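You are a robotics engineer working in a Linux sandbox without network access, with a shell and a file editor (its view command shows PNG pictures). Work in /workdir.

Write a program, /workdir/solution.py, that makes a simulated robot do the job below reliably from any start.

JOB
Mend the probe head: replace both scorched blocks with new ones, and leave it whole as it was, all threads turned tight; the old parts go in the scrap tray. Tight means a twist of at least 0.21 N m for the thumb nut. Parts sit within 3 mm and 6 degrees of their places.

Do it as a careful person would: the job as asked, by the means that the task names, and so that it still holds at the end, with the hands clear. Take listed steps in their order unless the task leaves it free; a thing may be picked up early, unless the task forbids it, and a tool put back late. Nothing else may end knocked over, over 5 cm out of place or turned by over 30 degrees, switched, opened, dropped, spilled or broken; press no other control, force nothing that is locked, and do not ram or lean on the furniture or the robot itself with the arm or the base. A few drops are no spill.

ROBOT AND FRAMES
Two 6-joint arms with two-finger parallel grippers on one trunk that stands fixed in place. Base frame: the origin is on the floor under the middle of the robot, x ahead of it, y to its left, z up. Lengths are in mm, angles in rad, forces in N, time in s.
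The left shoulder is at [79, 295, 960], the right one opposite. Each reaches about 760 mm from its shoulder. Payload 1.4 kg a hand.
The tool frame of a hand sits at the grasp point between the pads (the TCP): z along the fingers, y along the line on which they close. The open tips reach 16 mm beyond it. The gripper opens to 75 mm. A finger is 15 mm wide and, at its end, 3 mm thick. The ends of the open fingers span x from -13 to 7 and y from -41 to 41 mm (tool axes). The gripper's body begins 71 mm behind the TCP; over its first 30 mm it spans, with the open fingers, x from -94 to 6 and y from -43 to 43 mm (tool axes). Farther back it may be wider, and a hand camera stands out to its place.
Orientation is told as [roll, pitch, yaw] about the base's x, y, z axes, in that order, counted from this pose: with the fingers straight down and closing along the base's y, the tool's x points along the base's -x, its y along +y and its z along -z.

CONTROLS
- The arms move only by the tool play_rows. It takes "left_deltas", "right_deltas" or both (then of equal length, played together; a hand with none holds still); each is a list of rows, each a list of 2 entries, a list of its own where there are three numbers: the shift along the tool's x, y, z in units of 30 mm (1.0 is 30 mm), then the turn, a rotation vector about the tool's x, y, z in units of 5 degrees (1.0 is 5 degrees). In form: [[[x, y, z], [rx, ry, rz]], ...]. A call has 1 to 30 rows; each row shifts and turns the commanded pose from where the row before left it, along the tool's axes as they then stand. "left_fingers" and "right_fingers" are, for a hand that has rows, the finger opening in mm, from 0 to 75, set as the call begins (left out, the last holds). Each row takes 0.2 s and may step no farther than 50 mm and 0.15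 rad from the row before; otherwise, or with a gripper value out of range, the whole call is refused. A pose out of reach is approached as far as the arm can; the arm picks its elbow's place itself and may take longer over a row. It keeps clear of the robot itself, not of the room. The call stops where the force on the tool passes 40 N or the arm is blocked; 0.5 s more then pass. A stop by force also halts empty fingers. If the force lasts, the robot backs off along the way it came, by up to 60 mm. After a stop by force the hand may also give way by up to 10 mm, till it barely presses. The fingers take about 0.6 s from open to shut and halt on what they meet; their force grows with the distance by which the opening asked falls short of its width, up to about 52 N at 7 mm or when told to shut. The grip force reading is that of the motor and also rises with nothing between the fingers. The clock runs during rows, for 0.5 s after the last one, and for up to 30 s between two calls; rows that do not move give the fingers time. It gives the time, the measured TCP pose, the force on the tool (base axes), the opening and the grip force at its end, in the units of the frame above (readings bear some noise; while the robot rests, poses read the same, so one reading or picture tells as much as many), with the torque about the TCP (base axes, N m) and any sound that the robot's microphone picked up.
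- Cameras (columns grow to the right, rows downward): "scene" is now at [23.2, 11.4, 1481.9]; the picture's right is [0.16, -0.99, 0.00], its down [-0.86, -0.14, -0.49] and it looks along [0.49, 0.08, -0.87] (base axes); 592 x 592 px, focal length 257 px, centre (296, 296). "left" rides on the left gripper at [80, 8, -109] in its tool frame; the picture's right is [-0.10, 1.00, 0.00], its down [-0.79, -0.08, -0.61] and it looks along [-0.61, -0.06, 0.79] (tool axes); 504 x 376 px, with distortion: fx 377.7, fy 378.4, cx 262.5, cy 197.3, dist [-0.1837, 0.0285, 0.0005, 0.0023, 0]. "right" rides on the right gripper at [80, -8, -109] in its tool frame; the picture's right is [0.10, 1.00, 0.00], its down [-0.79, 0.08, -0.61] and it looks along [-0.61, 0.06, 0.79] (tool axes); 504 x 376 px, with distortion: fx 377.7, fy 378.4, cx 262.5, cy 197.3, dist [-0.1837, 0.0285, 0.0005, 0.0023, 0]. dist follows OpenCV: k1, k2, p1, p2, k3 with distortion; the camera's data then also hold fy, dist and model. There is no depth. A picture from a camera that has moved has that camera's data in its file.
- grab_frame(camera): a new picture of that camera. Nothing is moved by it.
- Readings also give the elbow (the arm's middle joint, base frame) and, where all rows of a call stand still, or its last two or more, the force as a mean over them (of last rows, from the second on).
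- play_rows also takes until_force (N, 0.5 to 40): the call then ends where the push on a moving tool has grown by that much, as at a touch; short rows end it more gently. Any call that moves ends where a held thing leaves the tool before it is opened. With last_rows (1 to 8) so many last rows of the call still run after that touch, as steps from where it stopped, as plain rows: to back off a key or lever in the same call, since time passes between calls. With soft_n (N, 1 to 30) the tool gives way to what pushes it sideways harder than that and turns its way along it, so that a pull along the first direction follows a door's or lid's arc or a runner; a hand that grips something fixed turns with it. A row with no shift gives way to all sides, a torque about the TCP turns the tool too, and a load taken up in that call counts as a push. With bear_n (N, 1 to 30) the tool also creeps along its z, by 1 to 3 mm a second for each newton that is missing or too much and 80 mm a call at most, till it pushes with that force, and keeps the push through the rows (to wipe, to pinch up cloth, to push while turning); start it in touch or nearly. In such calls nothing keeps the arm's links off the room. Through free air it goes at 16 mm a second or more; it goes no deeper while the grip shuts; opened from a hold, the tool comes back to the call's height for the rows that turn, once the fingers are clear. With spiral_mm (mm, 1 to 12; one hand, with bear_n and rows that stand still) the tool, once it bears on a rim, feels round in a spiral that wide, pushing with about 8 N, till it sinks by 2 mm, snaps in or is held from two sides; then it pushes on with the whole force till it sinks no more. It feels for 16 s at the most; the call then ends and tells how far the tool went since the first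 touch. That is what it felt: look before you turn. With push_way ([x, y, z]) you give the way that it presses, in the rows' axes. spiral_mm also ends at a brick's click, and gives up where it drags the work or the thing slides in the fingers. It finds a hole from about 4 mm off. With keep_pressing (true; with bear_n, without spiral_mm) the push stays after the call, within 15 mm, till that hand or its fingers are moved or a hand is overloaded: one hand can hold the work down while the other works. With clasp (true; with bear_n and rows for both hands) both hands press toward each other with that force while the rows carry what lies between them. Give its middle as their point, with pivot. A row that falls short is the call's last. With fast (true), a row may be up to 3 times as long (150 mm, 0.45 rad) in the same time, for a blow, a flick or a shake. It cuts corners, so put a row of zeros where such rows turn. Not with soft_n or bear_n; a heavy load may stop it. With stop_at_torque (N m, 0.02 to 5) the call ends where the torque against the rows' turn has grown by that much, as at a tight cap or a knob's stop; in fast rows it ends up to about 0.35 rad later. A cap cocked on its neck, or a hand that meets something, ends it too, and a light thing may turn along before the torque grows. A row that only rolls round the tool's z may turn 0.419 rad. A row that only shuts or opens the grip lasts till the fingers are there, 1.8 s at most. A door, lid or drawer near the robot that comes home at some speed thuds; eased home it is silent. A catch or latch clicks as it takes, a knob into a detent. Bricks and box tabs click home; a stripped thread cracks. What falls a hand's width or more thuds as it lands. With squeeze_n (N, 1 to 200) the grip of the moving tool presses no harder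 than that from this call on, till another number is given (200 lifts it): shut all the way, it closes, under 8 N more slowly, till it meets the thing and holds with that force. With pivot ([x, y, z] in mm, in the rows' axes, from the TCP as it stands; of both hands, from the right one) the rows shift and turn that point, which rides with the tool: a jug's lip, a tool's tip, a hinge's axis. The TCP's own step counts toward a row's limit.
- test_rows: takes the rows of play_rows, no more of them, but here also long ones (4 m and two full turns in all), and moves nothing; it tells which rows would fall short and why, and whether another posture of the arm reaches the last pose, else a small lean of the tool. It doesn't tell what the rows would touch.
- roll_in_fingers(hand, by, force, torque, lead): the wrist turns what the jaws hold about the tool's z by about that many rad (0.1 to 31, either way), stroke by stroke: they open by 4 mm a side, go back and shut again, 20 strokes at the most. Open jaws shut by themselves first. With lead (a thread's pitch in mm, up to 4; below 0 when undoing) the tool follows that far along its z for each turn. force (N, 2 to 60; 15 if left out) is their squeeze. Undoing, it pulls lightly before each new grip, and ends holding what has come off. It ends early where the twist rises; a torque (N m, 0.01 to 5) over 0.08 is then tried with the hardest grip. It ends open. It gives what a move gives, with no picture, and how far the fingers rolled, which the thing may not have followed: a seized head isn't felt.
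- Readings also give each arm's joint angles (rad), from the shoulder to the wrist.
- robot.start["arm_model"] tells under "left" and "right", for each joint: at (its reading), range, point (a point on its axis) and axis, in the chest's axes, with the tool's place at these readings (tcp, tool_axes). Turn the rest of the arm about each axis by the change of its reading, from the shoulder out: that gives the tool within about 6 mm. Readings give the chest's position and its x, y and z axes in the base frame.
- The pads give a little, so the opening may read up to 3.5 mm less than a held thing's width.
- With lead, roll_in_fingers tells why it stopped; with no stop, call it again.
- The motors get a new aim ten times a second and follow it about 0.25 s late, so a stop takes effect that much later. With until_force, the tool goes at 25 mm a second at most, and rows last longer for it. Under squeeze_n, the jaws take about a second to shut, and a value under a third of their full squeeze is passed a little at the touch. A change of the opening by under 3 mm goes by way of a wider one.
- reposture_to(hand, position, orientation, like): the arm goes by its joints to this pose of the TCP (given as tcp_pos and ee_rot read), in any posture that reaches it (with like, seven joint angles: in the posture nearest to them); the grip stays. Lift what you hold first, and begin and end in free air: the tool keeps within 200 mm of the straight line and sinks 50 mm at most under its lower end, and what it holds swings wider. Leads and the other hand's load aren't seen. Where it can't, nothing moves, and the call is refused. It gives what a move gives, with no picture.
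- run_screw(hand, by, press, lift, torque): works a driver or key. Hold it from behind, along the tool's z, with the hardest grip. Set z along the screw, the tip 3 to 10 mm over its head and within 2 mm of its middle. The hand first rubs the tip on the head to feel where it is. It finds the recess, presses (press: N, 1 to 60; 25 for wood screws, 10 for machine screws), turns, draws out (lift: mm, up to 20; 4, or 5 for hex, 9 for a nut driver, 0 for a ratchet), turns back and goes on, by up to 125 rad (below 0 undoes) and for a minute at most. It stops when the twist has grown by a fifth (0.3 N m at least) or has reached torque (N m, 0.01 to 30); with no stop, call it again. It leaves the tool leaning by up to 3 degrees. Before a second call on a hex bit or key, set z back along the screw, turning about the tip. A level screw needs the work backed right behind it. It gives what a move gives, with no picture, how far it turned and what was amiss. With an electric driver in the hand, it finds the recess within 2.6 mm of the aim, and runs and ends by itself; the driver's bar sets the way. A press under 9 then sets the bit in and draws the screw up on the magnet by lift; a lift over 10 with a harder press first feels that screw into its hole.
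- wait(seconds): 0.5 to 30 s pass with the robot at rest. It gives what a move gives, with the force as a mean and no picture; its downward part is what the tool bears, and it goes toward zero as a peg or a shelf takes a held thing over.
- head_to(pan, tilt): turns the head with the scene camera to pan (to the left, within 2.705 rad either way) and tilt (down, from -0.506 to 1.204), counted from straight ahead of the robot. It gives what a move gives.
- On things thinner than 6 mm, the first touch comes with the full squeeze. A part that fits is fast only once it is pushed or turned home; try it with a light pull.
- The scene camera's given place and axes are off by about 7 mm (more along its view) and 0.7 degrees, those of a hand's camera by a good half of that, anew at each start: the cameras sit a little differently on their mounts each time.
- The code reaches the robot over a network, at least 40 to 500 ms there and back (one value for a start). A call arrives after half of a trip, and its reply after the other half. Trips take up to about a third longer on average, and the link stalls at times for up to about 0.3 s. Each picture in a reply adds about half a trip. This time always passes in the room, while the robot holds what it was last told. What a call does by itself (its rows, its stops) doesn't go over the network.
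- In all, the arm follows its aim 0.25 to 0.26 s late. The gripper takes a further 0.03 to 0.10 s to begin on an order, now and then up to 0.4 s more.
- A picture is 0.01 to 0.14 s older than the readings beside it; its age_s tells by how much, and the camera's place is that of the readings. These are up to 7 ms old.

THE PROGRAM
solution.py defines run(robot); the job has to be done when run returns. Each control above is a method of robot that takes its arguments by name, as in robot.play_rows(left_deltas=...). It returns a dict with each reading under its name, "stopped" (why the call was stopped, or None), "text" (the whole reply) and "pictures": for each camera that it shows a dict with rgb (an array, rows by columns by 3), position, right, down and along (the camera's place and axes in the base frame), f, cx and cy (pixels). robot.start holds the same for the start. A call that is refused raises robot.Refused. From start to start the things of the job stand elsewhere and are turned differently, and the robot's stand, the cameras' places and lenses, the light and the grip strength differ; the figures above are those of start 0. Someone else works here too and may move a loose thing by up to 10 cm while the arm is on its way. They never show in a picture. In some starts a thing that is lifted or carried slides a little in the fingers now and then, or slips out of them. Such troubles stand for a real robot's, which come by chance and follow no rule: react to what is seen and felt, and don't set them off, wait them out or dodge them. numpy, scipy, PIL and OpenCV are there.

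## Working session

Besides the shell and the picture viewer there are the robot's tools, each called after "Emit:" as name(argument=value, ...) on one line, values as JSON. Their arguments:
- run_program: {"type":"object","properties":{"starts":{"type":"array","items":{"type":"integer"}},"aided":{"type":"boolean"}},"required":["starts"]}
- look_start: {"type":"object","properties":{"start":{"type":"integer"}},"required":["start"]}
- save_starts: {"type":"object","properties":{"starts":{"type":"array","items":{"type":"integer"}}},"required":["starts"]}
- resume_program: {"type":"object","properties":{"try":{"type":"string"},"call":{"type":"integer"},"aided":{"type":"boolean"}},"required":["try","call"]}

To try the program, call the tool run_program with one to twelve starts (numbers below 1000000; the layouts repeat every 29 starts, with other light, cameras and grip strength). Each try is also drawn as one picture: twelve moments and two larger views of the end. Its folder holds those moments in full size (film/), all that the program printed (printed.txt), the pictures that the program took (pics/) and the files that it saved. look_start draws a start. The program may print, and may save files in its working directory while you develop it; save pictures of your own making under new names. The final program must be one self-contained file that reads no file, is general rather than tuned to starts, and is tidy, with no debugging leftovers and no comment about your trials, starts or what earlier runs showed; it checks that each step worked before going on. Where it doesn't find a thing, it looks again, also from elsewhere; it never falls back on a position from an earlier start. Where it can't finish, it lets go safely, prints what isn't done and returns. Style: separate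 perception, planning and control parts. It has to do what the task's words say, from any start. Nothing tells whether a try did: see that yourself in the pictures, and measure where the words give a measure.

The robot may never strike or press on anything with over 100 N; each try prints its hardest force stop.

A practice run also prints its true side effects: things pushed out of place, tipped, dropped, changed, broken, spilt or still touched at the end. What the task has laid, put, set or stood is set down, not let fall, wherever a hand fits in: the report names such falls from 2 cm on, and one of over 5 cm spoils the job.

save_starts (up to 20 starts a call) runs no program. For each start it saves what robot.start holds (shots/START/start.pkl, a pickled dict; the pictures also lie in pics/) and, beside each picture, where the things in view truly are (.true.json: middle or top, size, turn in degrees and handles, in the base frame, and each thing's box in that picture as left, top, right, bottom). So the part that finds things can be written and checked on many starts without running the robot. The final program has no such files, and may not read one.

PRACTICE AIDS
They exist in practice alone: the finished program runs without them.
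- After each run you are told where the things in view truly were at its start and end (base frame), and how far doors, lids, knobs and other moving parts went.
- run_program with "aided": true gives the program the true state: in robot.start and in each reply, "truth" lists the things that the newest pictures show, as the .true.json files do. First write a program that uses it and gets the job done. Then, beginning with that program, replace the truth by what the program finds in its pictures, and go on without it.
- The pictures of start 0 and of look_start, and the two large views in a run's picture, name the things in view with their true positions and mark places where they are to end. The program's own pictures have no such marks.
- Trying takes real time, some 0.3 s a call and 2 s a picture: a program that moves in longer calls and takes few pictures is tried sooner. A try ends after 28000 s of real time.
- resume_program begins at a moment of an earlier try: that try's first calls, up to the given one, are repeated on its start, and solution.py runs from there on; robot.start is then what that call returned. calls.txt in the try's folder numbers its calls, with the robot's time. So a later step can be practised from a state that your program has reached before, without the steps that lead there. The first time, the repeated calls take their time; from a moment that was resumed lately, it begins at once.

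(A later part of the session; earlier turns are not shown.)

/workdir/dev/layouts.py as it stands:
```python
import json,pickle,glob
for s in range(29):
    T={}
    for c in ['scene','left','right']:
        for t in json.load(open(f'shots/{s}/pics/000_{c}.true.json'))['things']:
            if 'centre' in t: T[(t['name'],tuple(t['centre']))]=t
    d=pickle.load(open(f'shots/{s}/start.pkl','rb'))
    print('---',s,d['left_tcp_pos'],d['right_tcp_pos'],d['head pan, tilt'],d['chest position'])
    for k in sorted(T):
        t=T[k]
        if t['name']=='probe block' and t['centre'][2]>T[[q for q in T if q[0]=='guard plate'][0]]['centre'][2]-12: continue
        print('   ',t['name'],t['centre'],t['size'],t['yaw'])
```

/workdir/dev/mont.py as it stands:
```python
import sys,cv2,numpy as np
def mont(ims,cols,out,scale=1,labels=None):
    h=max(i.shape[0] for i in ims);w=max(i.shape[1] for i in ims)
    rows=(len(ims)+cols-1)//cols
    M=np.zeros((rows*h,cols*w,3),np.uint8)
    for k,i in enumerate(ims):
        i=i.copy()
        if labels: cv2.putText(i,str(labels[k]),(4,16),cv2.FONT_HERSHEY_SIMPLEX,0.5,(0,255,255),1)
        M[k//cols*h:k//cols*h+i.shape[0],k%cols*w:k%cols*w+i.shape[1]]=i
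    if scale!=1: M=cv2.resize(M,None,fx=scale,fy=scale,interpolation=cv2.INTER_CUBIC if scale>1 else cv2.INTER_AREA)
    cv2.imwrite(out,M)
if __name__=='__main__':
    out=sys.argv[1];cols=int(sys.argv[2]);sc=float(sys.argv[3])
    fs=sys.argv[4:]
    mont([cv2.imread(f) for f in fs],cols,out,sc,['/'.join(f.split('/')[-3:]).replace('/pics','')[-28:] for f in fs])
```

View /workdir/v/a.png

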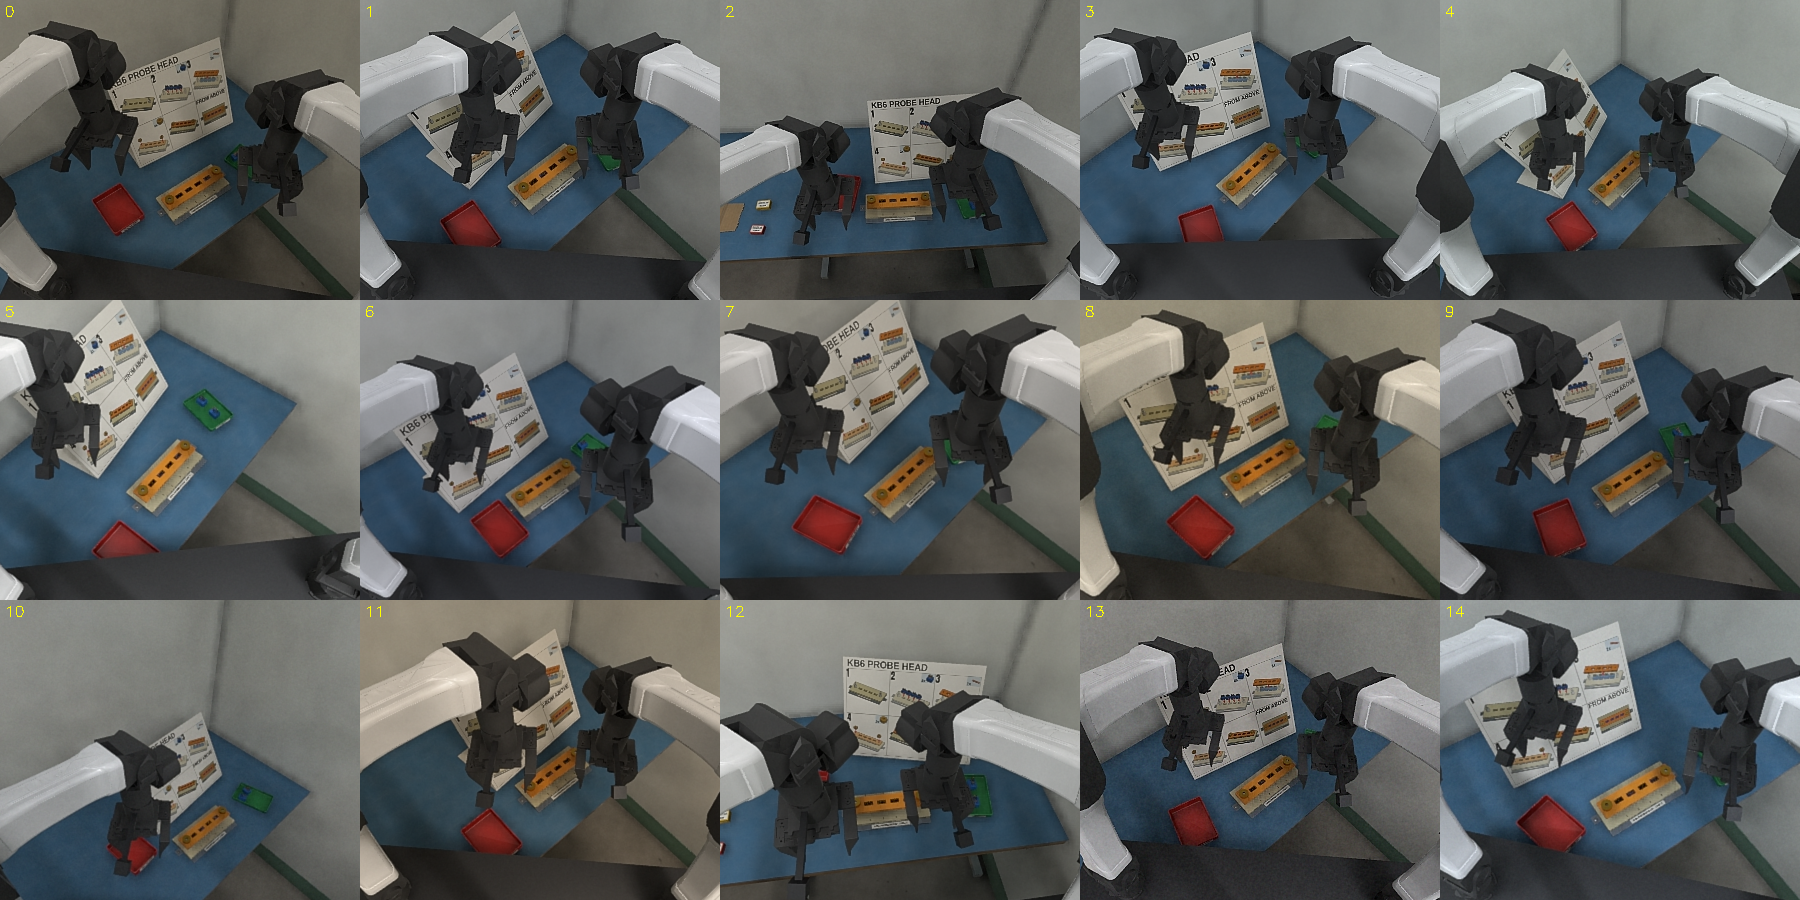

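View /workdir/v/b.png

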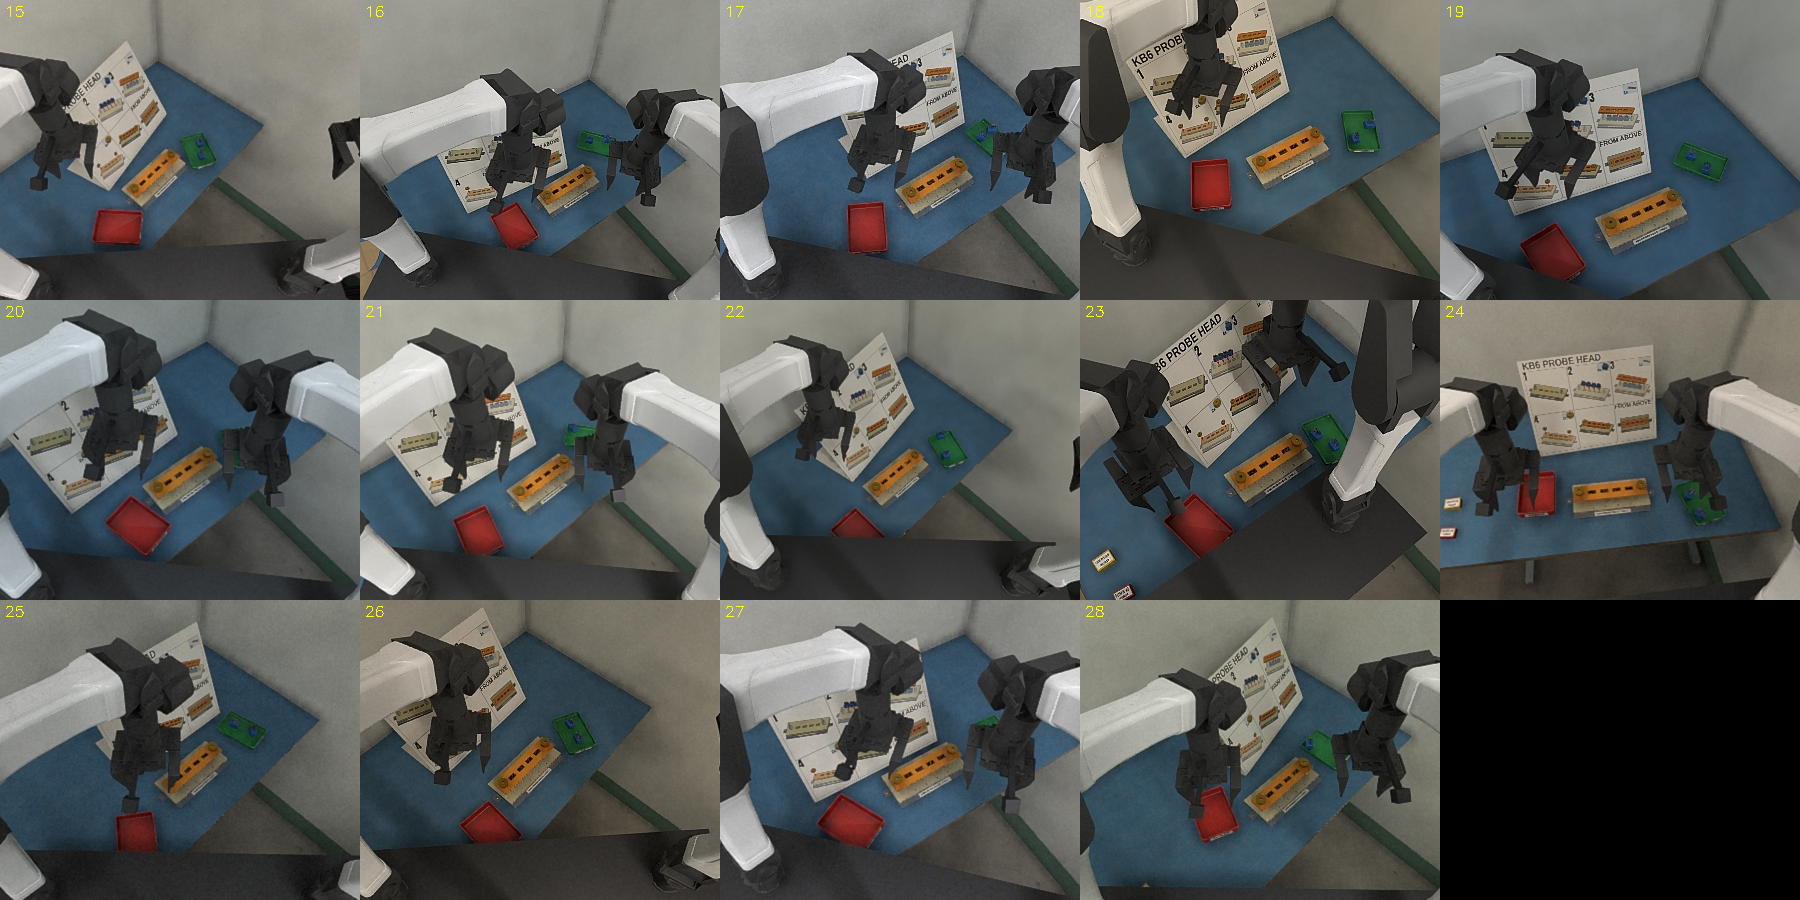

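```bash
cd /workdir; sed -i "s/t\['size'\],t\['yaw'\]/t.get('size'),t.get('yaw')/; s/range(29)/range(23,29)/" dev/layouts.py; python3 dev/layouts.py; python3 - <<'E'
import pickle
for s in [0,1,2,3,4,5]:
    d=pickle.load(open(f'shots/{s}/start.pkl','rb'))
    for c,p in d['pictures'].items():
        print(s,c,{k:(v if k!='rgb' else v.shape) for k,v in p.items()})
E
```

```text
--- 23 [270.5, -37.7, 957.4] [315.6, -355.9, 987.1] [-0.628, 1.18] [0.0, 0.0, 960.2]
    fuse carton [230.0, 185.0, 728.0] [42.0, 30.0, 16.0] -95.0
    green spares tray [271.0, -495.0, 728.0] [100.0, 150.0, 16.0] -101.0
    guard plate [300.0, -300.0, 757.0] [224.0, 52.0, 8.0] -90.0
    leaflet [545.0, -338.0, 853.0] [420.0, 193.0, 265.0] -76.0
    mailer right inner wall [290.0, 296.0, 721.0] None None
    probe block [239.0, -489.0, 743.0] [30.0, 24.0, 38.0] -11.0
    probe block [297.0, -471.0, 743.0] [30.0, 24.0, 38.0] 3.0
    scorched block [300.0, -319.0, 747.0] [30.0, 24.0, 38.0] -90.0
    scorched block [300.0, -243.0, 747.0] [30.0, 24.0, 38.0] -90.0
    scrap tray [263.0, -48.0, 735.0] [110.0, 150.0, 30.0] -79.0
    screw carton [330.0, 188.0, 728.0] [46.0, 34.0, 16.0] -87.0
    thumb nut [300.0, -394.0, 769.0] [30.0, 30.0, 17.0] -90.0
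    thumb nut [300.0, -206.0, 769.0] [30.0, 30.0, 17.0] -90.0
--- 24 [359.9, 166.5, 956.9] [337.7, -203.7, 956.9] [-0.126, 1.014] [-0.2, -0.0, 960.1]
    fuse carton [430.0, 435.0, 728.0] [42.0, 30.0, 16.0] -95.0
    green spares tray [447.0, -323.0, 728.0] [100.0, 150.0, 16.0] -76.0
    guard plate [500.0, -50.0, 757.0] [224.0, 52.0, 8.0] -90.0
    probe block [398.0, -308.0, 743.0] [30.0, 24.0, 38.0] 57.0
    probe block [467.0, -294.0, 743.0] [30.0, 24.0, 38.0] -39.0
    scorched block [500.0, -69.0, 747.0] [30.0, 24.0, 38.0] -90.0
    scorched block [500.0, 7.0, 747.0] [30.0, 24.0, 38.0] -90.0
    scrap tray [531.0, 178.0, 735.0] [110.0, 150.0, 30.0] -91.0
    screw carton [530.0, 438.0, 728.0] [46.0, 34.0, 16.0] -87.0
    thumb nut [500.0, -144.0, 769.0] [30.0, 30.0, 17.0] -90.0
    thumb nut [500.0, 44.0, 769.0] [30.0, 30.0, 17.0] -90.0
--- 25 [263.4, 71.7, 1005.7] [249.7, -471.5, 988.2] [0.023, 1.141] [-0.0, -0.2, 960.0]
    guard plate [460.0, -35.0, 757.0] [224.0, 52.0, 8.0] -45.0
    leaflet [642.0, 78.0, 853.0] [420.0, 193.0, 265.0] -47.0
    probe block [621.0, -248.0, 743.0] [30.0, 24.0, 38.0] -178.0
    probe block [651.0, -187.0, 743.0] [30.0, 24.0, 38.0] 60.0
    scorched block [419.0, 5.0, 747.0] [30.0, 24.0, 38.0] -45.0
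    scorched block [473.0, -49.0, 747.0] [30.0, 24.0, 38.0] -45.0
    scrap tray [227.0, 124.0, 735.0] [110.0, 150.0, 30.0] -80.0
    thumb nut [393.0, 31.0, 769.0] [30.0, 30.0, 17.0] -45.0
    thumb nut [526.0, -102.0, 769.0] [30.0, 30.0, 17.0] -45.0
--- 26 [308.3, 126.8, 956.8] [260.8, -458.1, 986.0] [-0.065, 1.182] [0.0, -0.0, 959.8]
    guard plate [424.0, 0.0, 757.0] [224.0, 52.0, 8.0] -45.0
    leaflet [626.0, 195.0, 853.0] [420.0, 193.0, 265.0] -42.0
    probe block [524.0, -181.0, 743.0] [30.0, 24.0, 38.0] 18.0
    probe block [585.0, -162.0, 743.0] [30.0, 24.0, 38.0] 24.0
    scorched block [384.0, 40.0, 747.0] [30.0, 24.0, 38.0] -45.0
    scorched block [438.0, -14.0, 747.0] [30.0, 24.0, 38.0] -45.0
    scrap tray [224.0, 106.0, 735.0] [110.0, 150.0, 30.0] -50.0
    thumb nut [358.0, 66.0, 769.0] [30.0, 30.0, 17.0] -45.0
    thumb nut [491.0, -67.0, 769.0] [30.0, 30.0, 17.0] -45.0
--- 27 [305.4, 134.6, 957.1] [316.3, -107.6, 956.9] [0.229, 1.124] [0.1, 0.1, 959.9]
    green spares tray [635.0, -161.0, 728.0] [100.0, 150.0, 16.0] -49.0
    guard plate [460.0, 35.0, 757.0] [224.0, 52.0, 8.0] -45.0
    leaflet [506.0, 235.0, 853.0] [420.0, 193.0, 265.0] -46.0
    probe block [642.0, -119.0, 743.0] [30.0, 24.0, 38.0] -84.0
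    probe block [660.0, -175.0, 743.0] [30.0, 24.0, 38.0] 148.0
    scorched block [419.0, 76.0, 747.0] [30.0, 24.0, 38.0] -45.0
    scorched block [473.0, 22.0, 747.0] [30.0, 24.0, 38.0] -45.0
    scrap tray [250.0, 196.0, 735.0] [110.0, 150.0, 30.0] -19.0
    thumb nut [393.0, 102.0, 769.0] [30.0, 30.0, 17.0] -45.0
    thumb nut [526.0, -31.0, 769.0] [30.0, 30.0, 17.0] -45.0
--- 28 [319.0, 98.6, 957.5] [335.8, -207.8, 977.6] [0.014, 1.037] [-0.2, 0.0, 960.0]
    green spares tray [652.0, -224.0, 728.0] [100.0, 150.0, 16.0] -42.0
    guard plate [495.0, -71.0, 757.0] [224.0, 52.0, 8.0] -45.0
    probe block [621.0, -264.0, 743.0] [30.0, 24.0, 38.0] 148.0
    probe block [667.0, -168.0, 743.0] [30.0, 24.0, 38.0] 179.0
    scorched block [455.0, -31.0, 747.0] [30.0, 24.0, 38.0] -45.0
    scorched block [508.0, -84.0, 747.0] [30.0, 24.0, 38.0] -45.0
    scrap tray [401.0, 137.0, 735.0] [110.0, 150.0, 30.0] -66.0
    thumb nut [429.0, -4.0, 769.0] [30.0, 30.0, 17.0] -45.0
    thumb nut [561.0, -137.0, 769.0] [30.0, 30.0, 17.0] -45.0
0 scene {'position': array([  23.2,   11.4, 1481.9]), 'right': array([ 0.1631, -0.9866,  0.    ]), 'down': array([-0.8583, -0.1419, -0.4931]), 'along': array([ 0.4865,  0.0804, -0.87  ]), 'f': 256.9, 'cx': 296.0, 'cy': 296.0, 'age_s': 0.1, 'rgb': (592, 592, 3)}
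0 right {'position': array([ 231.6, -128. , 1086.7]), 'right': array([-0.0993,  0.9951,  0.0079]), 'down': array([0.7855, 0.0735, 0.6145]), 'along': array([ 0.6109,  0.0672, -0.7889]), 'f': 377.7, 'cx': 262.5, 'cy': 197.3, 'fy': 378.4, 'dist': array([-0.1837,  0.0285,  0.0005,  0.0023,  0.    ]), 'model': 'radial', 'age_s': 0.105, 'rgb': (376, 504, 3)}
0 left {'position': array([ 243.3,  236.3, 1126.5]), 'right': array([ 0.1036,  0.9946, -0.0054]), 'down': array([ 0.7845, -0.0784,  0.6152]), 'along': array([ 0.6115, -0.068 , -0.7884]), 'f': 377.7, 'cx': 262.5, 'cy': 197.3, 'fy': 378.4, 'dist': array([-0.1837,  0.0285,  0.0005,  0.0023,  0.    ]), 'model': 'radial', 'age_s': 0.086, 'rgb': (376, 504, 3)}
1 scene {'position': array([  16.3,    4.3, 1475.2]), 'right': array([ 0.0682, -0.9977,  0.    ]), 'down': array([-0.913 , -0.0624, -0.4032]), 'along': array([ 0.4023,  0.0275, -0.9151]), 'f': 277.1, 'cx': 296.0, 'cy': 296.0, 'age_s': 0.025, 'rgb': (592, 592, 3)}
1 right {'position': array([ 234.1, -120.7, 1065.9]), 'right': array([-0.102 ,  0.9948,  0.009 ]), 'down': array([0.7857, 0.0751, 0.614 ]), 'along': array([ 0.6101,  0.0698, -0.7893]), 'f': 377.7, 'cx': 262.5, 'cy': 197.3, 'fy': 378.4, 'dist': array([-0.1837,  0.0285,  0.0005,  0.0023,  0.    ]), 'model': 'radial', 'age_s': 0.028, 'rgb': (376, 504, 3)}
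1 left {'position': array([ 228.2,  137.2, 1066.8]), 'right': array([ 0.101 ,  0.9949, -0.0076]), 'down': array([ 0.7866, -0.0752,  0.6129]), 'along': array([ 0.6091, -0.0679, -0.7902]), 'f': 377.7, 'cx': 262.5, 'cy': 197.3, 'fy': 378.4, 'dist': array([-0.1837,  0.0285,  0.0005,  0.0023,  0.    ]), 'model': 'radial', 'age_s': 0.039, 'rgb': (376, 504, 3)}
2 scene {'position': array([  29.4,   -4.8, 1487.4]), 'right': array([-0.0636, -0.998 ,  0.    ]), 'down': array([-0.8286,  0.0528, -0.5574]), 'along': array([ 0.5563, -0.0355, -0.8302]), 'f': 246.2, 'cx': 296.0, 'cy': 296.0, 'age_s': 0.022, 'rgb': (592, 592, 3)}
2 right {'position': array([ 206.8, -178.3, 1112.8]), 'right': array([-0.1024,  0.9947,  0.0087]), 'down': array([0.7858, 0.0756, 0.6138]), 'along': array([ 0.6099,  0.0696, -0.7894]), 'f': 377.7, 'cx': 262.5, 'cy': 197.3, 'fy': 378.4, 'dist': array([-0.1837,  0.0285,  0.0005,  0.0023,  0.    ]), 'model': 'radial', 'age_s': 0.048, 'rgb': (376, 504, 3)}
2 left {'position': array([ 226.6,  140.3, 1066.2]), 'right': array([0.0999, 0.995 , 0.0051]), 'down': array([ 0.7838, -0.0818,  0.6156]), 'along': array([ 0.613 , -0.0576, -0.788 ]), 'f': 377.7, 'cx': 262.5, 'cy': 197.3, 'fy': 378.4, 'dist': array([-0.1837,  0.0285,  0.0005,  0.0023,  0.    ]), 'model': 'radial', 'age_s': 0.033, 'rgb': (376, 504, 3)}
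3 scene {'position': array([ 1.610e+01, -1.400e+00,  1.475e+03]), 'right': array([-0.0212, -0.9998,  0.    ]), 'down': array([-0.9163,  0.0195, -0.4   ]), 'along': array([ 0.3999, -0.0085, -0.9165]), 'f': 254.8, 'cx': 296.0, 'cy': 296.0, 'age_s': 0.094, 'rgb': (592, 592, 3)}
3 right {'position': array([ 226.7, -142.8, 1065.5]), 'right': array([-0.1008,  0.9948,  0.0093]), 'down': array([0.7853, 0.0739, 0.6148]), 'along': array([ 0.6109,  0.0693, -0.7887]), 'f': 377.7, 'cx': 262.5, 'cy': 197.3, 'fy': 378.4, 'dist': array([-0.1837,  0.0285,  0.0005,  0.0023,  0.    ]), 'model': 'radial', 'age_s': 0.106, 'rgb': (376, 504, 3)}
3 left {'position': array([ 267.6,  196. , 1066.3]), 'right': array([0.1007, 0.9949, 0.0038]), 'down': array([ 0.7831, -0.0816,  0.6165]), 'along': array([ 0.6136, -0.0591, -0.7874]), 'f': 377.7, 'cx': 262.5, 'cy': 197.3, 'fy': 378.4, 'dist': array([-0.1837,  0.0285,  0.0005,  0.0023,  0.    ]), 'model': 'radial', 'age_s': 0.102, 'rgb': (376, 504, 3)}
4 scene {'position': array([  19.8,   -3. , 1478.1]), 'right': array([-0.0451, -0.999 ,  0.    ]), 'down': array([-0.8959,  0.0404, -0.4425]), 'along': array([ 0.442 , -0.0199, -0.8968]), 'f': 233.5, 'cx': 296.0, 'cy': 296.0, 'age_s': 0.022, 'rgb': (592, 592, 3)}
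4 right {'position': array([ 225.5, -141.6, 1065.8]), 'right': array([-0.1009,  0.9949,  0.0076]), 'down': array([0.7857, 0.075 , 0.6141]), 'along': array([ 0.6103,  0.0679, -0.7892]), 'f': 377.7, 'cx': 262.5, 'cy': 197.3, 'fy': 378.4, 'dist': array([-0.1837,  0.0285,  0.0005,  0.0023,  0.    ]), 'model': 'radial', 'age_s': 0.041, 'rgb': (376, 504, 3)}
4 left {'position': array([ 234.4,  121.8, 1066. ]), 'right': array([ 0.1035,  0.9946, -0.0025]), 'down': array([ 0.7823, -0.0798,  0.6178]), 'along': array([ 0.6142, -0.0659, -0.7864]), 'f': 377.7, 'cx': 262.5, 'cy': 197.3, 'fy': 378.4, 'dist': array([-0.1837,  0.0285,  0.0005,  0.0023,  0.    ]), 'model': 'radial', 'age_s': 0.04, 'rgb': (376, 504, 3)}
5 scene {'position': array([  16.4,   -6.8, 1475.5]), 'right': array([-0.108 , -0.9942,  0.    ]), 'down': array([-0.9082,  0.0986, -0.4068]), 'along': array([ 0.4044, -0.0439, -0.9135]), 'f': 280.7, 'cx': 296.0, 'cy': 296.0, 'age_s': 0.041, 'rgb': (592, 592, 3)}
5 right {'position': array([ 183.6, -465.6, 1065.6]), 'right': array([-0.0902,  0.9959, -0.0098]), 'down': array([0.7881, 0.0774, 0.6106]), 'along': array([ 0.6088,  0.0474, -0.7919]), 'f': 377.7, 'cx': 262.5, 'cy': 197.3, 'fy': 378.4, 'dist': array([-0.1837,  0.0285,  0.0005,  0.0023,  0.    ]), 'model': 'radial', 'age_s': 0.042, 'rgb': (376, 504, 3)}
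5 left {'position': array([ 268.2,  195.1, 1066.5]), 'right': array([0.1032, 0.9947, 0.0032]), 'down': array([ 0.7828, -0.0833,  0.6166]), 'along': array([ 0.6135, -0.0611, -0.7873]), 'f': 377.7, 'cx': 262.5, 'cy': 197.3, 'fy': 378.4, 'dist': array([-0.1837,  0.0285,  0.0005,  0.0023,  0.    ]), 'model': 'radial', 'age_s': 0.028, 'rgb': (376, 504, 3)}
```

```bash
cd /workdir; cat > dev/xlib.py <<'E'
import numpy as np, pickle, math
from scipy.spatial.transform import Rotation as Rot
R0=np.diag([-1.,1,-1])
def rot_of(rpy): return Rot.from_euler('xyz',rpy).as_matrix()@R0
def rpy_of(R): return Rot.from_matrix(R@R0.T).as_euler('xyz')
def down(yaw,pitch=0,roll=0):
    return Rot.from_euler('xyz',np.radians([roll,pitch,yaw])).as_matrix()@R0
LOG=[]
class X:
    def __init__(s,robot):
        s.r=robot; s.last=robot.start; s.cmd={}
        for h in('left','right'): s.cmd[h]=s.pose(h)
    def pose(s,h): return np.array(s.last[h+'_tcp_pos'],float),rot_of(s.last[h+'_ee_rot'])
    def call(s,name,**k):
        o=getattr(s.r,name)(**k)
        if 'left_tcp_pos' in o: s.last=o
        LOG.append((name,k,o))
        return o
    def rows(s,h,p,R,step=30,astep=0.12):
        p0,Ra=s.cmd[h]
        rv=Rot.from_matrix(Ra.T@R).as_rotvec()
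        n=max(1,int(math.ceil(max(np.linalg.norm(p-p0)/step,np.linalg.norm(rv)/astep))))
        out=[];Rc=Ra
        for i in range(n):
            out.append([(Rc.T@(p-p0)/n/30).tolist(),(rv/n/np.radians(5)).tolist()])
            Rc=Rc@Rot.from_rotvec(rv/n).as_matrix()
        return out
    def go(s,h,p,R,fing=None,step=30,still=0,**k):
        p=np.array(p,float)
        rows=s.rows(h,p,R,step)+[[[0,0,0],[0,0,0]]]*still
        while rows:
            a={h+'_deltas':rows[:30]}
            if fing is not None: a[h+'_fingers']=fing
            o=s.call('play_rows',**a,**k); rows=rows[30:]
            if o['stopped']: print('STOP',o['stopped']);break
        s.cmd[h]=(p,R)
        q,Q=s.pose(h)
        print(h,'cmd',p.round(1),'err',(q-p).round(1),np.degrees(Rot.from_matrix(Q@R.T).as_rotvec()).round(2),'F',o[h+'_ft_force'],'w',o[h+'_gripper_width'],'t',o['clock'],list(o.get('pictures',{})))
        return o
    def pic(s,c):
        return s.call('grab_frame',camera=c)
    def save(s):
        pickle.dump(LOG,open('log.pkl','wb'))
E
cat > solution.py <<'E'
import sys; sys.path.insert(0,'/workdir/dev')
from xlib import *
def run(robot):
    x=X(robot)
    print(robot.start.keys())
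    print(robot.start.get('truth'))
    o=x.go('left',[250,420,1020],down(0)); print(o['text']); print(o.keys())
    c=np.array([460,35,757.])
    u=np.array([.707,-.707,0]);v=np.array([.707,.707,0])
    x.go('right',c+[0,0,200]-v*40,down(45)); o=x.pic('right'); print(o['text'],o.keys())
    x.go('right',c+[0,0,100],down(45)); x.pic('right')
    x.go('right',c+[0,0,45],down(45)); x.pic('right')
    x.go('right',c+[0,0,45]-u*94,down(45)); x.pic('right')
    x.go('right',c+[0,0,45]+u*94,down(45)); x.pic('right')
    x.go('right',c+[0,0,100],down(-45)); x.pic('right')
    x.go('right',c+[0,0,45]+u*94,down(-45)); x.pic('right')
    x.go('right',[607,-135,860],down(-45)); x.pic('right')
    x.go('right',[622,-98,790],down(-45)); x.pic('right')
    x.go('right',[592,-173,790],down(-30)); x.pic('right')
    x.go('right',[592,-173,790],down(45)); x.pic('right')
    x.go('right',c+[0,0,230]-v*60,down(45,-25)); x.pic('right')
    x.go('right',c+[0,0,200]+v*30,down(45,-25)); x.pic('right')
    x.go('right',c+[0,0,200]+v*30+u*100,down(45,-25)); x.pic('right')
    x.go('right',c+[0,0,200]+v*30-u*100,down(45,-25)); x.pic('right')
    x.go('right',[300,-400,1000],down(0)); x.pic('scene')
    x.save()
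E
```

```text
(no output)
```

Emit:
run_program(starts=[0], aided=true)

```text
start 0: the program ran to its end; ended at 35 s after 33 calls; force stops 0; side effects: none; picture: runs/003_start0/film.png
truly, at the start (base frame, mm): guard plate middle [460.0, 35.0, 757.0], turned -45.0 degrees; probe block middle [592.0, -173.0, 743.0], turned 57.0 degrees; probe block middle [446.0, 49.0, 747.0], turned -45.0 degrees; probe block middle [622.0, -98.0, 743.0], turned 129.0 degrees; probe block middle [500.0, -5.0, 747.0], turned -45.0 degrees; thumb nut middle [393.0, 102.0, 769.0], turned -45.0 degrees; thumb nut middle [526.0, -31.0, 769.0], turned -45.0 degrees; scorched block middle [419.0, 76.0, 747.0], turned -45.0 degrees; scorched block middle [473.0, 22.0, 747.0], turned -45.0 degrees; scrap tray top [353.0, 265.0, 724.0], turned -43.0 degrees; scrap tray middle [353.0, 265.0, 735.0], turned -43.0 degrees; green spares tray middle [609.0, -146.0, 728.0], turned -33.0 degrees
truly, at the end (base frame, mm): guard plate middle [460.0, 35.0, 757.0], turned -45.0 degrees; probe block middle [592.0, -173.0, 743.0], turned 57.0 degrees; probe block middle [446.0, 49.0, 747.0], turned -45.0 degrees; probe block middle [622.0, -98.0, 743.0], turned 129.0 degrees; probe block middle [500.0, -5.0, 747.0], turned -45.0 degrees; thumb nut middle [393.0, 102.0, 769.0], turned -45.0 degrees; thumb nut middle [526.0, -31.0, 769.0], turned -45.0 degrees; scorched block middle [419.0, 76.0, 747.0], turned -45.0 degrees; scorched block middle [473.0, 22.0, 747.0], turned -45.0 degrees; scrap tray top [353.0, 265.0, 724.0], turned -43.0 degrees; scrap tray middle [353.0, 265.0, 735.0], turned -43.0 degrees; mailer right back ear middle [42.0, 569.0, 721.0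], turned to 0.0 degrees (shut 90.0, open 0.0); mailer right lid wing middle [100.0, 643.0, 721.0], turned to 0.0 degrees (shut 90.0, open 0.0); mailer right outer wall middle [-18.0, 499.0, 721.0], turned to 0.0 degrees (shut 90.0, open 0.0)
truly, parts that move: mailer right back ear turns from 90 (shut) to 0 (open) degrees: 0 at the start, 0 to 0 on the way, 0 at the end; mailer right lid wing turns from 90 (shut) to 0 (open) degrees: 0 at the start, 0 to 0 on the way, 0 at the end; mailer right outer wall turns from 90 (shut) to 0 (open) degrees: 0 at the start, 0 to 0 on the way, 0 at the end
 z of: [1.571, -2.793]
chest position: [0.1, -0.1, 960.1]
chest axes: [[1.0, 0.0, 0.0], [0.0, 1.0, 0.0], [0.0, 0.0, 1.0]]
head pan, tilt: [0.164, 1.056]
dict_keys(['stopped', 'text', 'clock', 'left_tcp_pos', 'left_ee_rot', 'left_ft_force', 'left_torque', 'left_gripper_width', 'left_grasp_force', 'left_joint angles', 'left_elbow', 'right_tcp_pos', 'right_ee_rot', 'right_ft_force', 'right_torque', 'right_gripper_width', 'right_grasp_force', 'right_joint angles', 'right_elbow', "left joints allow a turn about the tool's z of", 'chest position', 'chest axes', 'head pan, tilt', 'truth', 'pictures'])
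right cmd [431.7   6.7 957. ] err [-46.  -50.4   9.7] [  2.68  -2.07 -20.96] F [-1.8, -0.8, -2.0] w 75.1 t 3.4 []
taken dict_keys(['stopped', 'text', 'taken', 'truth', 'pictures'])
right cmd [460.  35. 857.] err [-46.7 -72.6  13.1] [  0.47  -0.17 -20.88] F [-1.4, -0.2, 0.1] w 75.1 t 4.9 []
right cmd [460.  35. 802.] err [-49.  -70.7  11.4] [  0.53  -0.26 -20.71] F [-2.3, -1.8, 0.7] w 75.1 t 6.0 []
right cmd [393.5 101.5 802. ] err [-20.2 -49.9   8.9] [  0.75  -0.18 -20.53] F [-2.3, -4.5, -0.3] w 75.1 t 7.6 []
right cmd [526.5 -31.5 802. ] err [-75.7 -88.4   4.9] [  0.19   0.13 -20.94] F [-2.0, 0.2, -0.4] w 75.1 t 9.7 []
right cmd [460.  35. 857.] err [-46.4 -69.7   7.4] [ 5.00e-01 -1.00e-02 -2.06e+01] F [3.8, 2.7, -0.9] w 75.1 t 13.2 []
right cmd [526.5 -31.5 802. ] err [-75.3 -88.3   8.6] [  0.61  -0.28 -21.12] F [-2.1, -0.6, 1.4] w 75.1 t 14.7 []
right cmd [ 607. -135.  860.] err [-114.6 -113.8   10.4] [  0.27  -0.8  -21.12] F [0.7, 0.2, 1.0] w 75.1 t 16.5 []
right cmd [622. -98. 790.] err [-102.9 -118.9    9.8] [  0.29  -0.43 -20.72] F [-4.4, 0.1, 0.6] w 75.1 t 17.9 []
right cmd [ 592. -173.  790.] err [-130.  -101.5    6.6] [  0.32   0.11 -21.11] F [-2.4, -0.5, 0.4] w 75.1 t 19.3 []
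right cmd [ 592. -173.  790.] err [-130.3 -103.     5.8] [  0.35  -0.11 -21.11] F [3.4, 0.2, -0.2] w 75.1 t 22.2 []
right cmd [417.6  -7.4 987. ] err [-61.1 -51.2   9. ] [  0.61   0.03 -20.46] F [-1.7, -1.5, -1.0] w 75.1 t 25.1 []
right cmd [481.2  56.2 957. ] err [-41.5 -80.3   8.2] [  0.75  -0.44 -20.94] F [-3.1, -2.5, -1.0] w 75.1 t 26.6 []
right cmd [551.9 -14.5 957. ] err [ -70.7 -101.7    6.9] [  0.33  -0.03 -20.99] F [2.1, 0.8, 0.6] w 75.1 t 28.1 []
right cmd [410.5 126.9 957. ] err [-12.5 -57.9   8.6] [  0.88   0.   -20.36] F [-4.0, -4.1, -2.6] w 75.1 t 30.2 []
right cmd [ 300. -400. 1000.] err [-160.7   63.6   -0.2] [  0.48  -3.2  -16.07] F [0.5, -0.9, 1.8] w 75.1 t 34.5 []
```

```bash
cd /workdir; ls runs/003_start0 runs/003_start0/*/ | head -80; cat runs/003_start0/calls.txt | cut -c1-300 | head; head -c 3500 runs/003_start0/printed.txt | tail -c 2200; python3 - <<'E'
import pickle
L=pickle.load(open('/workdir/runs/003_start0/log.pkl','rb'))
for n,k,o in L[:4]:
    print(n,o['text'][:1500]);print()
E
```

```text
runs/003_start0:
calls.txt
film
film.png
log.pkl
pics
printed.txt
solution.py

runs/003_start0/film/:
00_0s.png
01_6s.png
02_6s.png
03_13s.png
04_19s.png
05_19s.png
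06_25s.png
07_25s.png
08_30s.png
09_35s.png
10_35s.png
11_35s.png

runs/003_start0/pics/:
000_left.json
000_left.png
000_right.json
000_right.png
000_scene.json
000_scene.png
003_right.json
003_right.png
005_right.json
005_right.png
008_right.json
008_right.png
010_right.json
010_right.png
012_right.json
012_right.png
015_right.json
015_right.png
017_right.json
017_right.png
019_right.json
019_right.png
021_right.json
021_right.png
024_right.json
024_right.png
026_right.json
026_right.png
029_right.json
029_right.png
031_right.json
031_right.png
033_right.json
033_right.png
036_right.json
036_right.png
038_scene.json
038_scene.png
1 2.0 s play_rows
2 3.4 s play_rows
3 3.4 s grab_frame
4 4.9 s play_rows
5 5.0 s grab_frame
6 6.0 s play_rows
7 6.1 s grab_frame
8 7.6 s play_rows
9 7.7 s grab_frame
10 9.7 s play_rows
 769.0], 'size': [30.0, 30.0, 17.0], 'yaw': -45.0, 'tilt': 0, 'foot_top_z': [761.0, 778.0]}, {'name': 'scorched block', 'centre': [419.0, 76.0, 747.0], 'size': [30.0, 24.0, 38.0], 'yaw': -45.0, 'tilt': 0, 'foot_top_z': [728.0, 766.0]}, {'name': 'scorched block', 'centre': [473.0, 22.0, 747.0], 'size': [30.0, 24.0, 38.0], 'yaw': -45.0, 'tilt': 0, 'foot_top_z': [728.0, 766.0]}, {'name': 'scrap tray', 'top': [353.0, 265.0, 724.0], 'size': [100.0, 140.0], 'yaw': -43.0}, {'name': 'scrap tray', 'centre': [353.0, 265.0, 735.0], 'size': [110.0, 150.0, 30.0], 'yaw': -43.0, 'tilt': 0, 'foot_top_z': [720.0, 750.0]}, {'name': 'green spares tray', 'centre': [609.0, -146.0, 728.0], 'size': [100.0, 150.0, 16.0], 'yaw': -33.0, 'tilt': 0, 'foot_top_z': [720.0, 736.0]}]
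left cmd [ 250.  420. 1020.] err [-1.3 -0.6  0.4] [0.4  0.   0.23] F [-1.8, -1.1, -1.5] w 75.1 t 2.0 []
clock: 2.0
left_tcp_pos: [248.7, 419.4, 1020.4]
left_ee_rot: [0.007, 0.0, 0.004]
left_ft_force: [-1.8, -1.1, -1.5]
left_torque: [0.03, -0.01, 0.0]
left_gripper_width: 75.1
left_grasp_force: 0.0
left_joint angles: [-0.471, -0.031, 0.0, 1.696, 1.475, 1.578, -0.468]
left_elbow: [69.9, 304.9, 1224.0]
right_tcp_pos: [312.4, -118.3, 978.3]
right_ee_rot: [0.009, -0.002, 0.002]
right_ft_force: [0.2, 0.2, -0.5]
right_torque: [-0.05, -0.03, 0.02]
right_gripper_width: 75.1
right_grasp_force: 0.1
right_joint angles: [0.546, 0.283, 0.0, 1.508, 1.344, 1.564, 0.545]
right_elbow: [140.0, -250.9, 1213.0]
left joints allow a turn about the tool's z of: [1.571, -2.793]
chest position: [0.1, -0.1, 960.1]
chest axes: [[1.0, 0.0, 0.0], [0.0, 1.0, 0.0], [0.0, 0.0, 1.0]]
head pan, tilt: [0.164, 1.056]
dict_keys(['stopped', 'text', 'clock', 'left_tcp_pos', 'left_ee_rot', 'left_ft_force', 'left_torque', 'left_gripper_width', 'left_grasp_force', 'left_joint angles', 'left_elbow', 'right_tcp_pos', 'right_ee_rot', 'right_ft_force', 'right_torque', 'right_gripper_width', 'right_grasp_force', 'right_joint angles', 'right_elbow', "left joints allow a turn about the tool's z of", 'chest position', 'chest axes', 'head pan, tilt', 'truth', 'pictures'])
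right cmd [431.7   6.7 957. ] err [-46.  -50.4   9.7] [  2.68  -2.07 -20.96] F [-1.8, -0.8, -2.play_rows clock: 2.0
left_tcp_pos: [248.7, 419.4, 1020.4]
left_ee_rot: [0.007, 0.0, 0.004]
left_ft_force: [-1.8, -1.1, -1.5]
left_torque: [0.03, -0.01, 0.0]
left_gripper_width: 75.1
left_grasp_force: 0.0
left_joint angles: [-0.471, -0.031, 0.0, 1.696, 1.475, 1.578, -0.468]
left_elbow: [69.9, 304.9, 1224.0]
right_tcp_pos: [312.4, -118.3, 978.3]
right_ee_rot: [0.009, -0.002, 0.002]
right_ft_force: [0.2, 0.2, -0.5]
right_torque: [-0.05, -0.03, 0.02]
right_gripper_width: 75.1
right_grasp_force: 0.1
right_joint angles: [0.546, 0.283, 0.0, 1.508, 1.344, 1.564, 0.545]
right_elbow: [140.0, -250.9, 1213.0]
left joints allow a turn about the tool's z of: [1.571, -2.793]
chest position: [0.1, -0.1, 960.1]
chest axes: [[1.0, 0.0, 0.0], [0.0, 1.0, 0.0], [0.0, 0.0, 1.0]]
head pan, tilt: [0.164, 1.056]

play_rows clock: 3.4
left_tcp_pos: [248.6, 419.5, 1020.4]
left_ee_rot: [0.005, -0.001, 0.003]
left_ft_force: [-1.0, 0.4, -0.4]
left_torque: [-0.01, 0.03, 0.05]
left_gripper_width: 75.1
left_grasp_force: 0.0
left_joint angles: [-0.471, -0.031, 0.0, 1.696, 1.475, 1.576, -0.468]
left_elbow: [69.9, 304.9, 1224.0]
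right_tcp_pos: [385.7, -43.7, 966.7]
right_ee_rot: [0.018, -0.056, 0.419]
right_ft_force: [-1.8, -0.8, -2.0]
right_torque: [0.14, -0.18, -0.01]
right_gripper_width: 75.1
right_grasp_force: 0.1
right_joint angles: [0.642, 0.731, 0.0, 0.871, 1.482, 1.567, 0.223]
right_elbow: [217.0, -181.9, 1156.9]
right hand out of reach, approached as far as the arm can: row 4 (row 4: joint 4 at its end (1 is at the shoulder); short by 7.0 mm and 0.035 rad)
right joints allow a turn about the tool's z of: [1.745, -2.269]
chest position: [0.1, -0.1, 960.1]
chest axes: [[1.0, 0.0, 0.0001], [0.0, 1.0, 0.0], [-0.0001, 0.0, 1.0]]
head pan, tilt: [0.164, 1.056]

grab_frame taken

play_rows clock: 4.9
left_tcp_pos: [248.7, 419.4, 1020.5]
left_ee_rot: [0.005, -0.001, 0.003]
left_ft_force: [-0.2, 1.0, -0.2]
left_torque: [0.04, 0.02, 0.03]
left_gripper_width: 75.1
left_grasp_force: 0.0
left_joint angles: [-0.471, -0.031, 0.0, 1.696, 1.475, 1.576, -0.468]
left_elbow: [69.9, 304.9, 1224.0]
right_tcp_pos: [413.3, -37.6, 870.1]
right_ee_rot: [0.005, -0.007, 0.421]
right_ft_force: [-1.4, -0.2, 0.1]
right_torque: [0.01, 0.01, 0.0]
right_gripper_width: 75.1
right_grasp_force: 0.1
right_joint angles: [0.618, 0.913, 0.0, 0.941, 1.279, 1.566, 0.197]
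right_elbow: [247.1, -168.1, 1121.9]
right joints allow a turn about the tool's z of: [1.92, -2.269]
chest position: [0.1, -0.1, 960.1]
chest axes: [[1.0, 0.0, 0.0], [0.0, 1.0, 0.0], [0.0, 0.0, 1.0]]
head pan, tilt: [0.164, 1.056]
```

View /workdir/runs/003_start0/film.png

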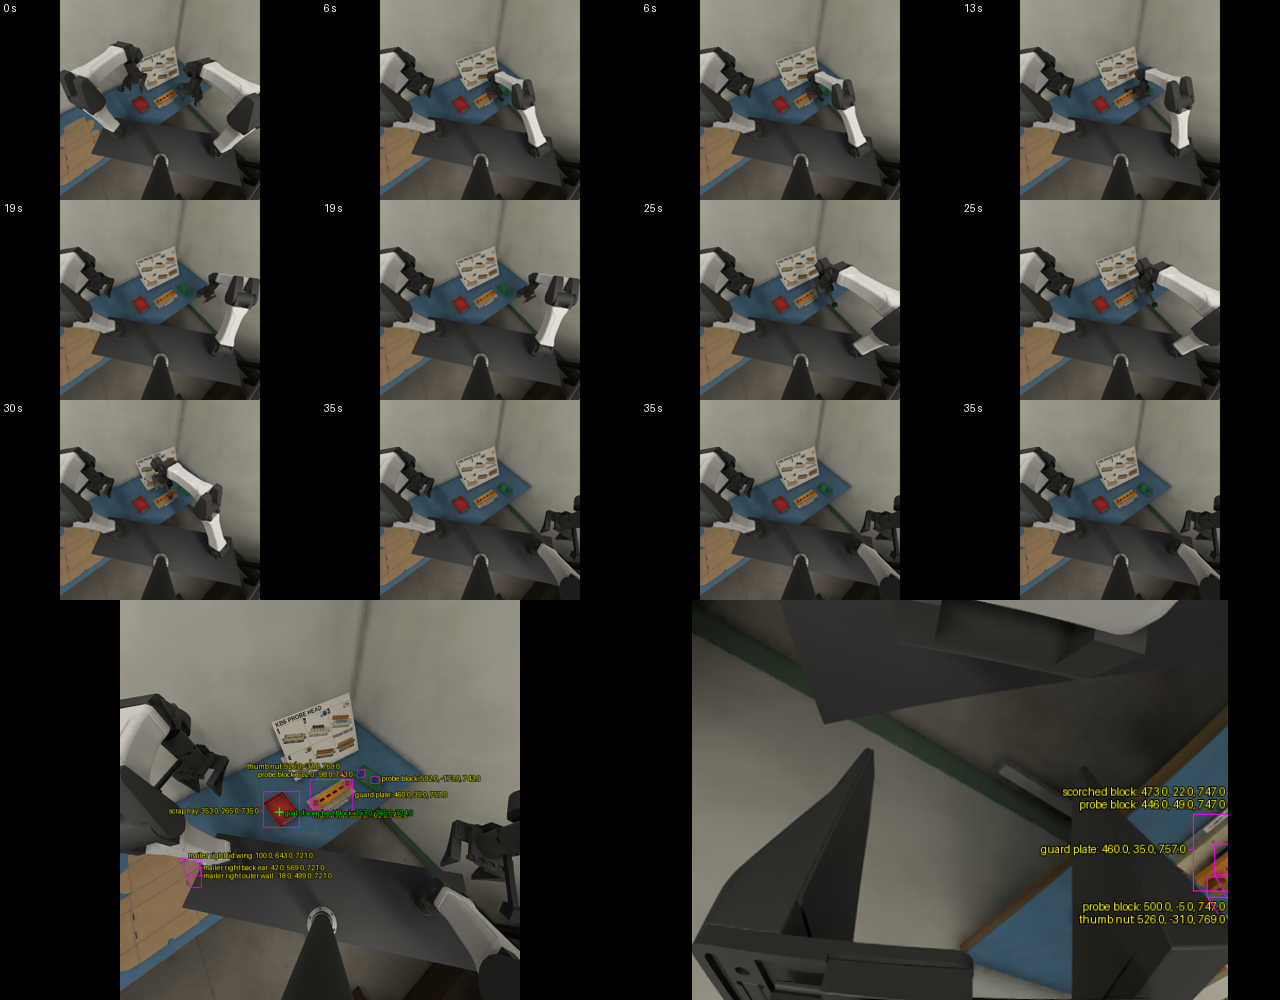

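```bash
cd /workdir; cat >> dev/xlib.py <<'E'

class Kin:
    def __init__(s,m):
        s.at=np.array(m['at']);s.rng=np.array(m['range']);s.pt=np.array(m['point']);s.ax=np.array(m['axis'],float)
        s.idx=[i for i in range(7) if np.linalg.norm(s.ax[i])>0.5]
        for i in s.idx: s.ax[i]/=np.linalg.norm(s.ax[i])
        s.tcp=np.array(m['tcp']);U,_,V=np.linalg.svd(np.array(m['tool_axes']).T);s.R=U@V
        s.o=np.array([0,0,960.])
    def fk(s,q,jac=False):
        R=np.eye(3);t=np.zeros(3);A=[];P=[]
        for i in s.idx:
            A.append(R@s.ax[i]);P.append(R@s.pt[i]+t)
            r=Rot.from_rotvec(s.ax[i]*(q[i]-s.at[i])).as_matrix()
            t=R@(s.pt[i]-r@s.pt[i])+t;R=R@r
        p=R@s.tcp+t
        if jac:
            J=np.array([np.r_[np.cross(a,p-c),a] for a,c in zip(A,P)]).T
            return p+s.o,R@s.R,J
        return p+s.o,R@s.R
    def ik(s,p,R,q):
        q=np.array(q,float);W=np.r_[1,1,1,300,300,300]
        for it in range(60):
            a,B,J=s.fk(q,True)
            e=np.r_[p-a,Rot.from_matrix(R@B.T).as_rotvec()]*W
            if np.linalg.norm(e)<0.05:break
            J=J*W[:,None]
            d=np.linalg.solve(J.T@J+100*np.eye(6),J.T@e)
            q[s.idx]+=d*min(1,0.4/np.abs(d).max())
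        m=np.minimum(q-s.rng[:,0],s.rng[:,1]-q)[s.idx]
        return q,np.linalg.norm(e),m
E
python3 - <<'E'
import sys;sys.path.insert(0,'/workdir/dev')
from xlib import *
d=pickle.load(open('shots/0/start.pkl','rb'))
K=Kin(d['arm_model']['right'])
L=pickle.load(open('runs/003_start0/log.pkl','rb'))
for n,k,o in L:
    if n=='play_rows':
        p,R=K.fk(o['right_joint angles'])
        print((p-o['right_tcp_pos']).round(1),np.degrees(Rot.from_matrix(R@rot_of(o['right_ee_rot']).T).as_rotvec()).round(2),o['right_joint angles'])
for pitch in [0,-5,-10,-20]:
  print('pitch',pitch)
  for z in [730,760,790,820,850,880,910,940,970,1000]:
    ok=[]
    for r in range(100,800,10):
        q,e,m=K.ik(np.array([60+r,-300,z]),down(0,pitch),K.at)
        if e<1 and m.min()>0.02: ok.append(r)
    print(z,min(ok),max(ok))
E
```

```text
[-0.  -0.4 -0.1] [ 0.01 -0.01 -0.06] [0.546, 0.283, 0.0, 1.508, 1.344, 1.564, 0.545]
[-0.3 -0.1 -0.1] [-0.1  -0.   -0.03] [0.642, 0.731, 0.0, 0.871, 1.482, 1.567, 0.223]
[-0.3  0.1 -0.1] [ 0.08  0.01 -0.  ] [0.618, 0.913, 0.0, 0.941, 1.279, 1.566, 0.197]
[-0.1  0.4  0.2] [-0.01  0.08  0.11] [0.625, 0.953, 0.0, 1.093, 1.087, 1.567, 0.199]
[ 0.3 -0.1 -0.3] [ 0.    0.01 -0.  ] [0.806, 1.119, 0.0, 0.787, 1.223, 1.566, 0.379]
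[-0.1 -0.3  0. ] [-0.02  0.02 -0.  ] [0.429, 0.932, 0.0, 1.161, 1.049, 1.567, 0.009]
[-0.4  0.2  0.5] [0.02 0.02 0.  ] [0.543, 0.689, 0.0, 1.358, 1.089, 1.564, 1.688]
[-0.4 -0.1  0.2] [-0.11 -0.05  0.12] [0.328, 0.747, 0.0, 1.484, 0.901, 1.566, 1.48]
[ 0.2 -0.3 -0.2] [ 0.01  0.05 -0.06] [0.023, 0.744, 0.0, 1.241, 1.143, 1.569, 1.178]
[0.5 0.3 0.1] [ 0.05 -0.06  0.  ] [0.089, 0.956, 0.0, 1.145, 1.031, 1.567, 1.236]
[ 0.1 -0.4 -0.1] [-0.06 -0.09 -0.  ] [-0.023, 0.771, 0.0, 1.503, 0.867, 1.566, 0.869]
[-0.   0.1  0.3] [-0.03 -0.01  0.06] [0.093, 0.82, 0.0, 1.414, 0.904, 1.566, -0.325]
[-0.5  0.1 -0.5] [-0.03  0.13  0.1 ] [0.702, 0.187, 0.0, 1.574, 0.953, 1.677, 0.251]
[ 0.1 -0.1  0. ] [0.02 0.02 0.03] [0.641, 0.531, 0.0, 1.227, 0.942, 1.66, 0.202]
[-0.1 -0.5  0.4] [ 0.01  0.03 -0.06] [0.408, 0.492, 0.0, 1.288, 0.922, 1.562, -0.007]
[-0.1  0.1 -0.3] [-0.09  0.01  0.02] [0.852, 0.71, 0.0, 0.934, 1.084, 1.738, 0.389]
[-0.1 -0.1  0.2] [-0.01 -0.01  0.01] [-0.41, -0.586, 0.0, 2.147, 1.529, 1.548, -0.129]
pitch 0
730 100 490
760 100 490
790 100 480
820 100 480
850 100 470
880 100 460
910 100 440
940 100 420
970 100 390
1000 110 340
pitch -5
730 100 510
760 100 510
790 100 500
820 100 500
850 100 490
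880 100 480
910 100 470
940 100 450
970 100 420
1000 100 390
pitch -10
730 110 530
760 100 530
790 100 530
820 100 520
850 100 510
880 100 500
910 100 490
940 100 480
970 100 460
1000 100 430
pitch -20
730 160 570
760 150 570
790 120 570
820 100 560
850 100 560
880 100 550
910 100 540
940 100 520
970 100 510
1000 100 490
```

```bash
cd /workdir; python3 dev/mont.py v/a.png 4 1 runs/003_start0/pics/0{03,05,08,10,12,15,17,19,29,31,33,36}_right.png
```

```text
(no output)
```

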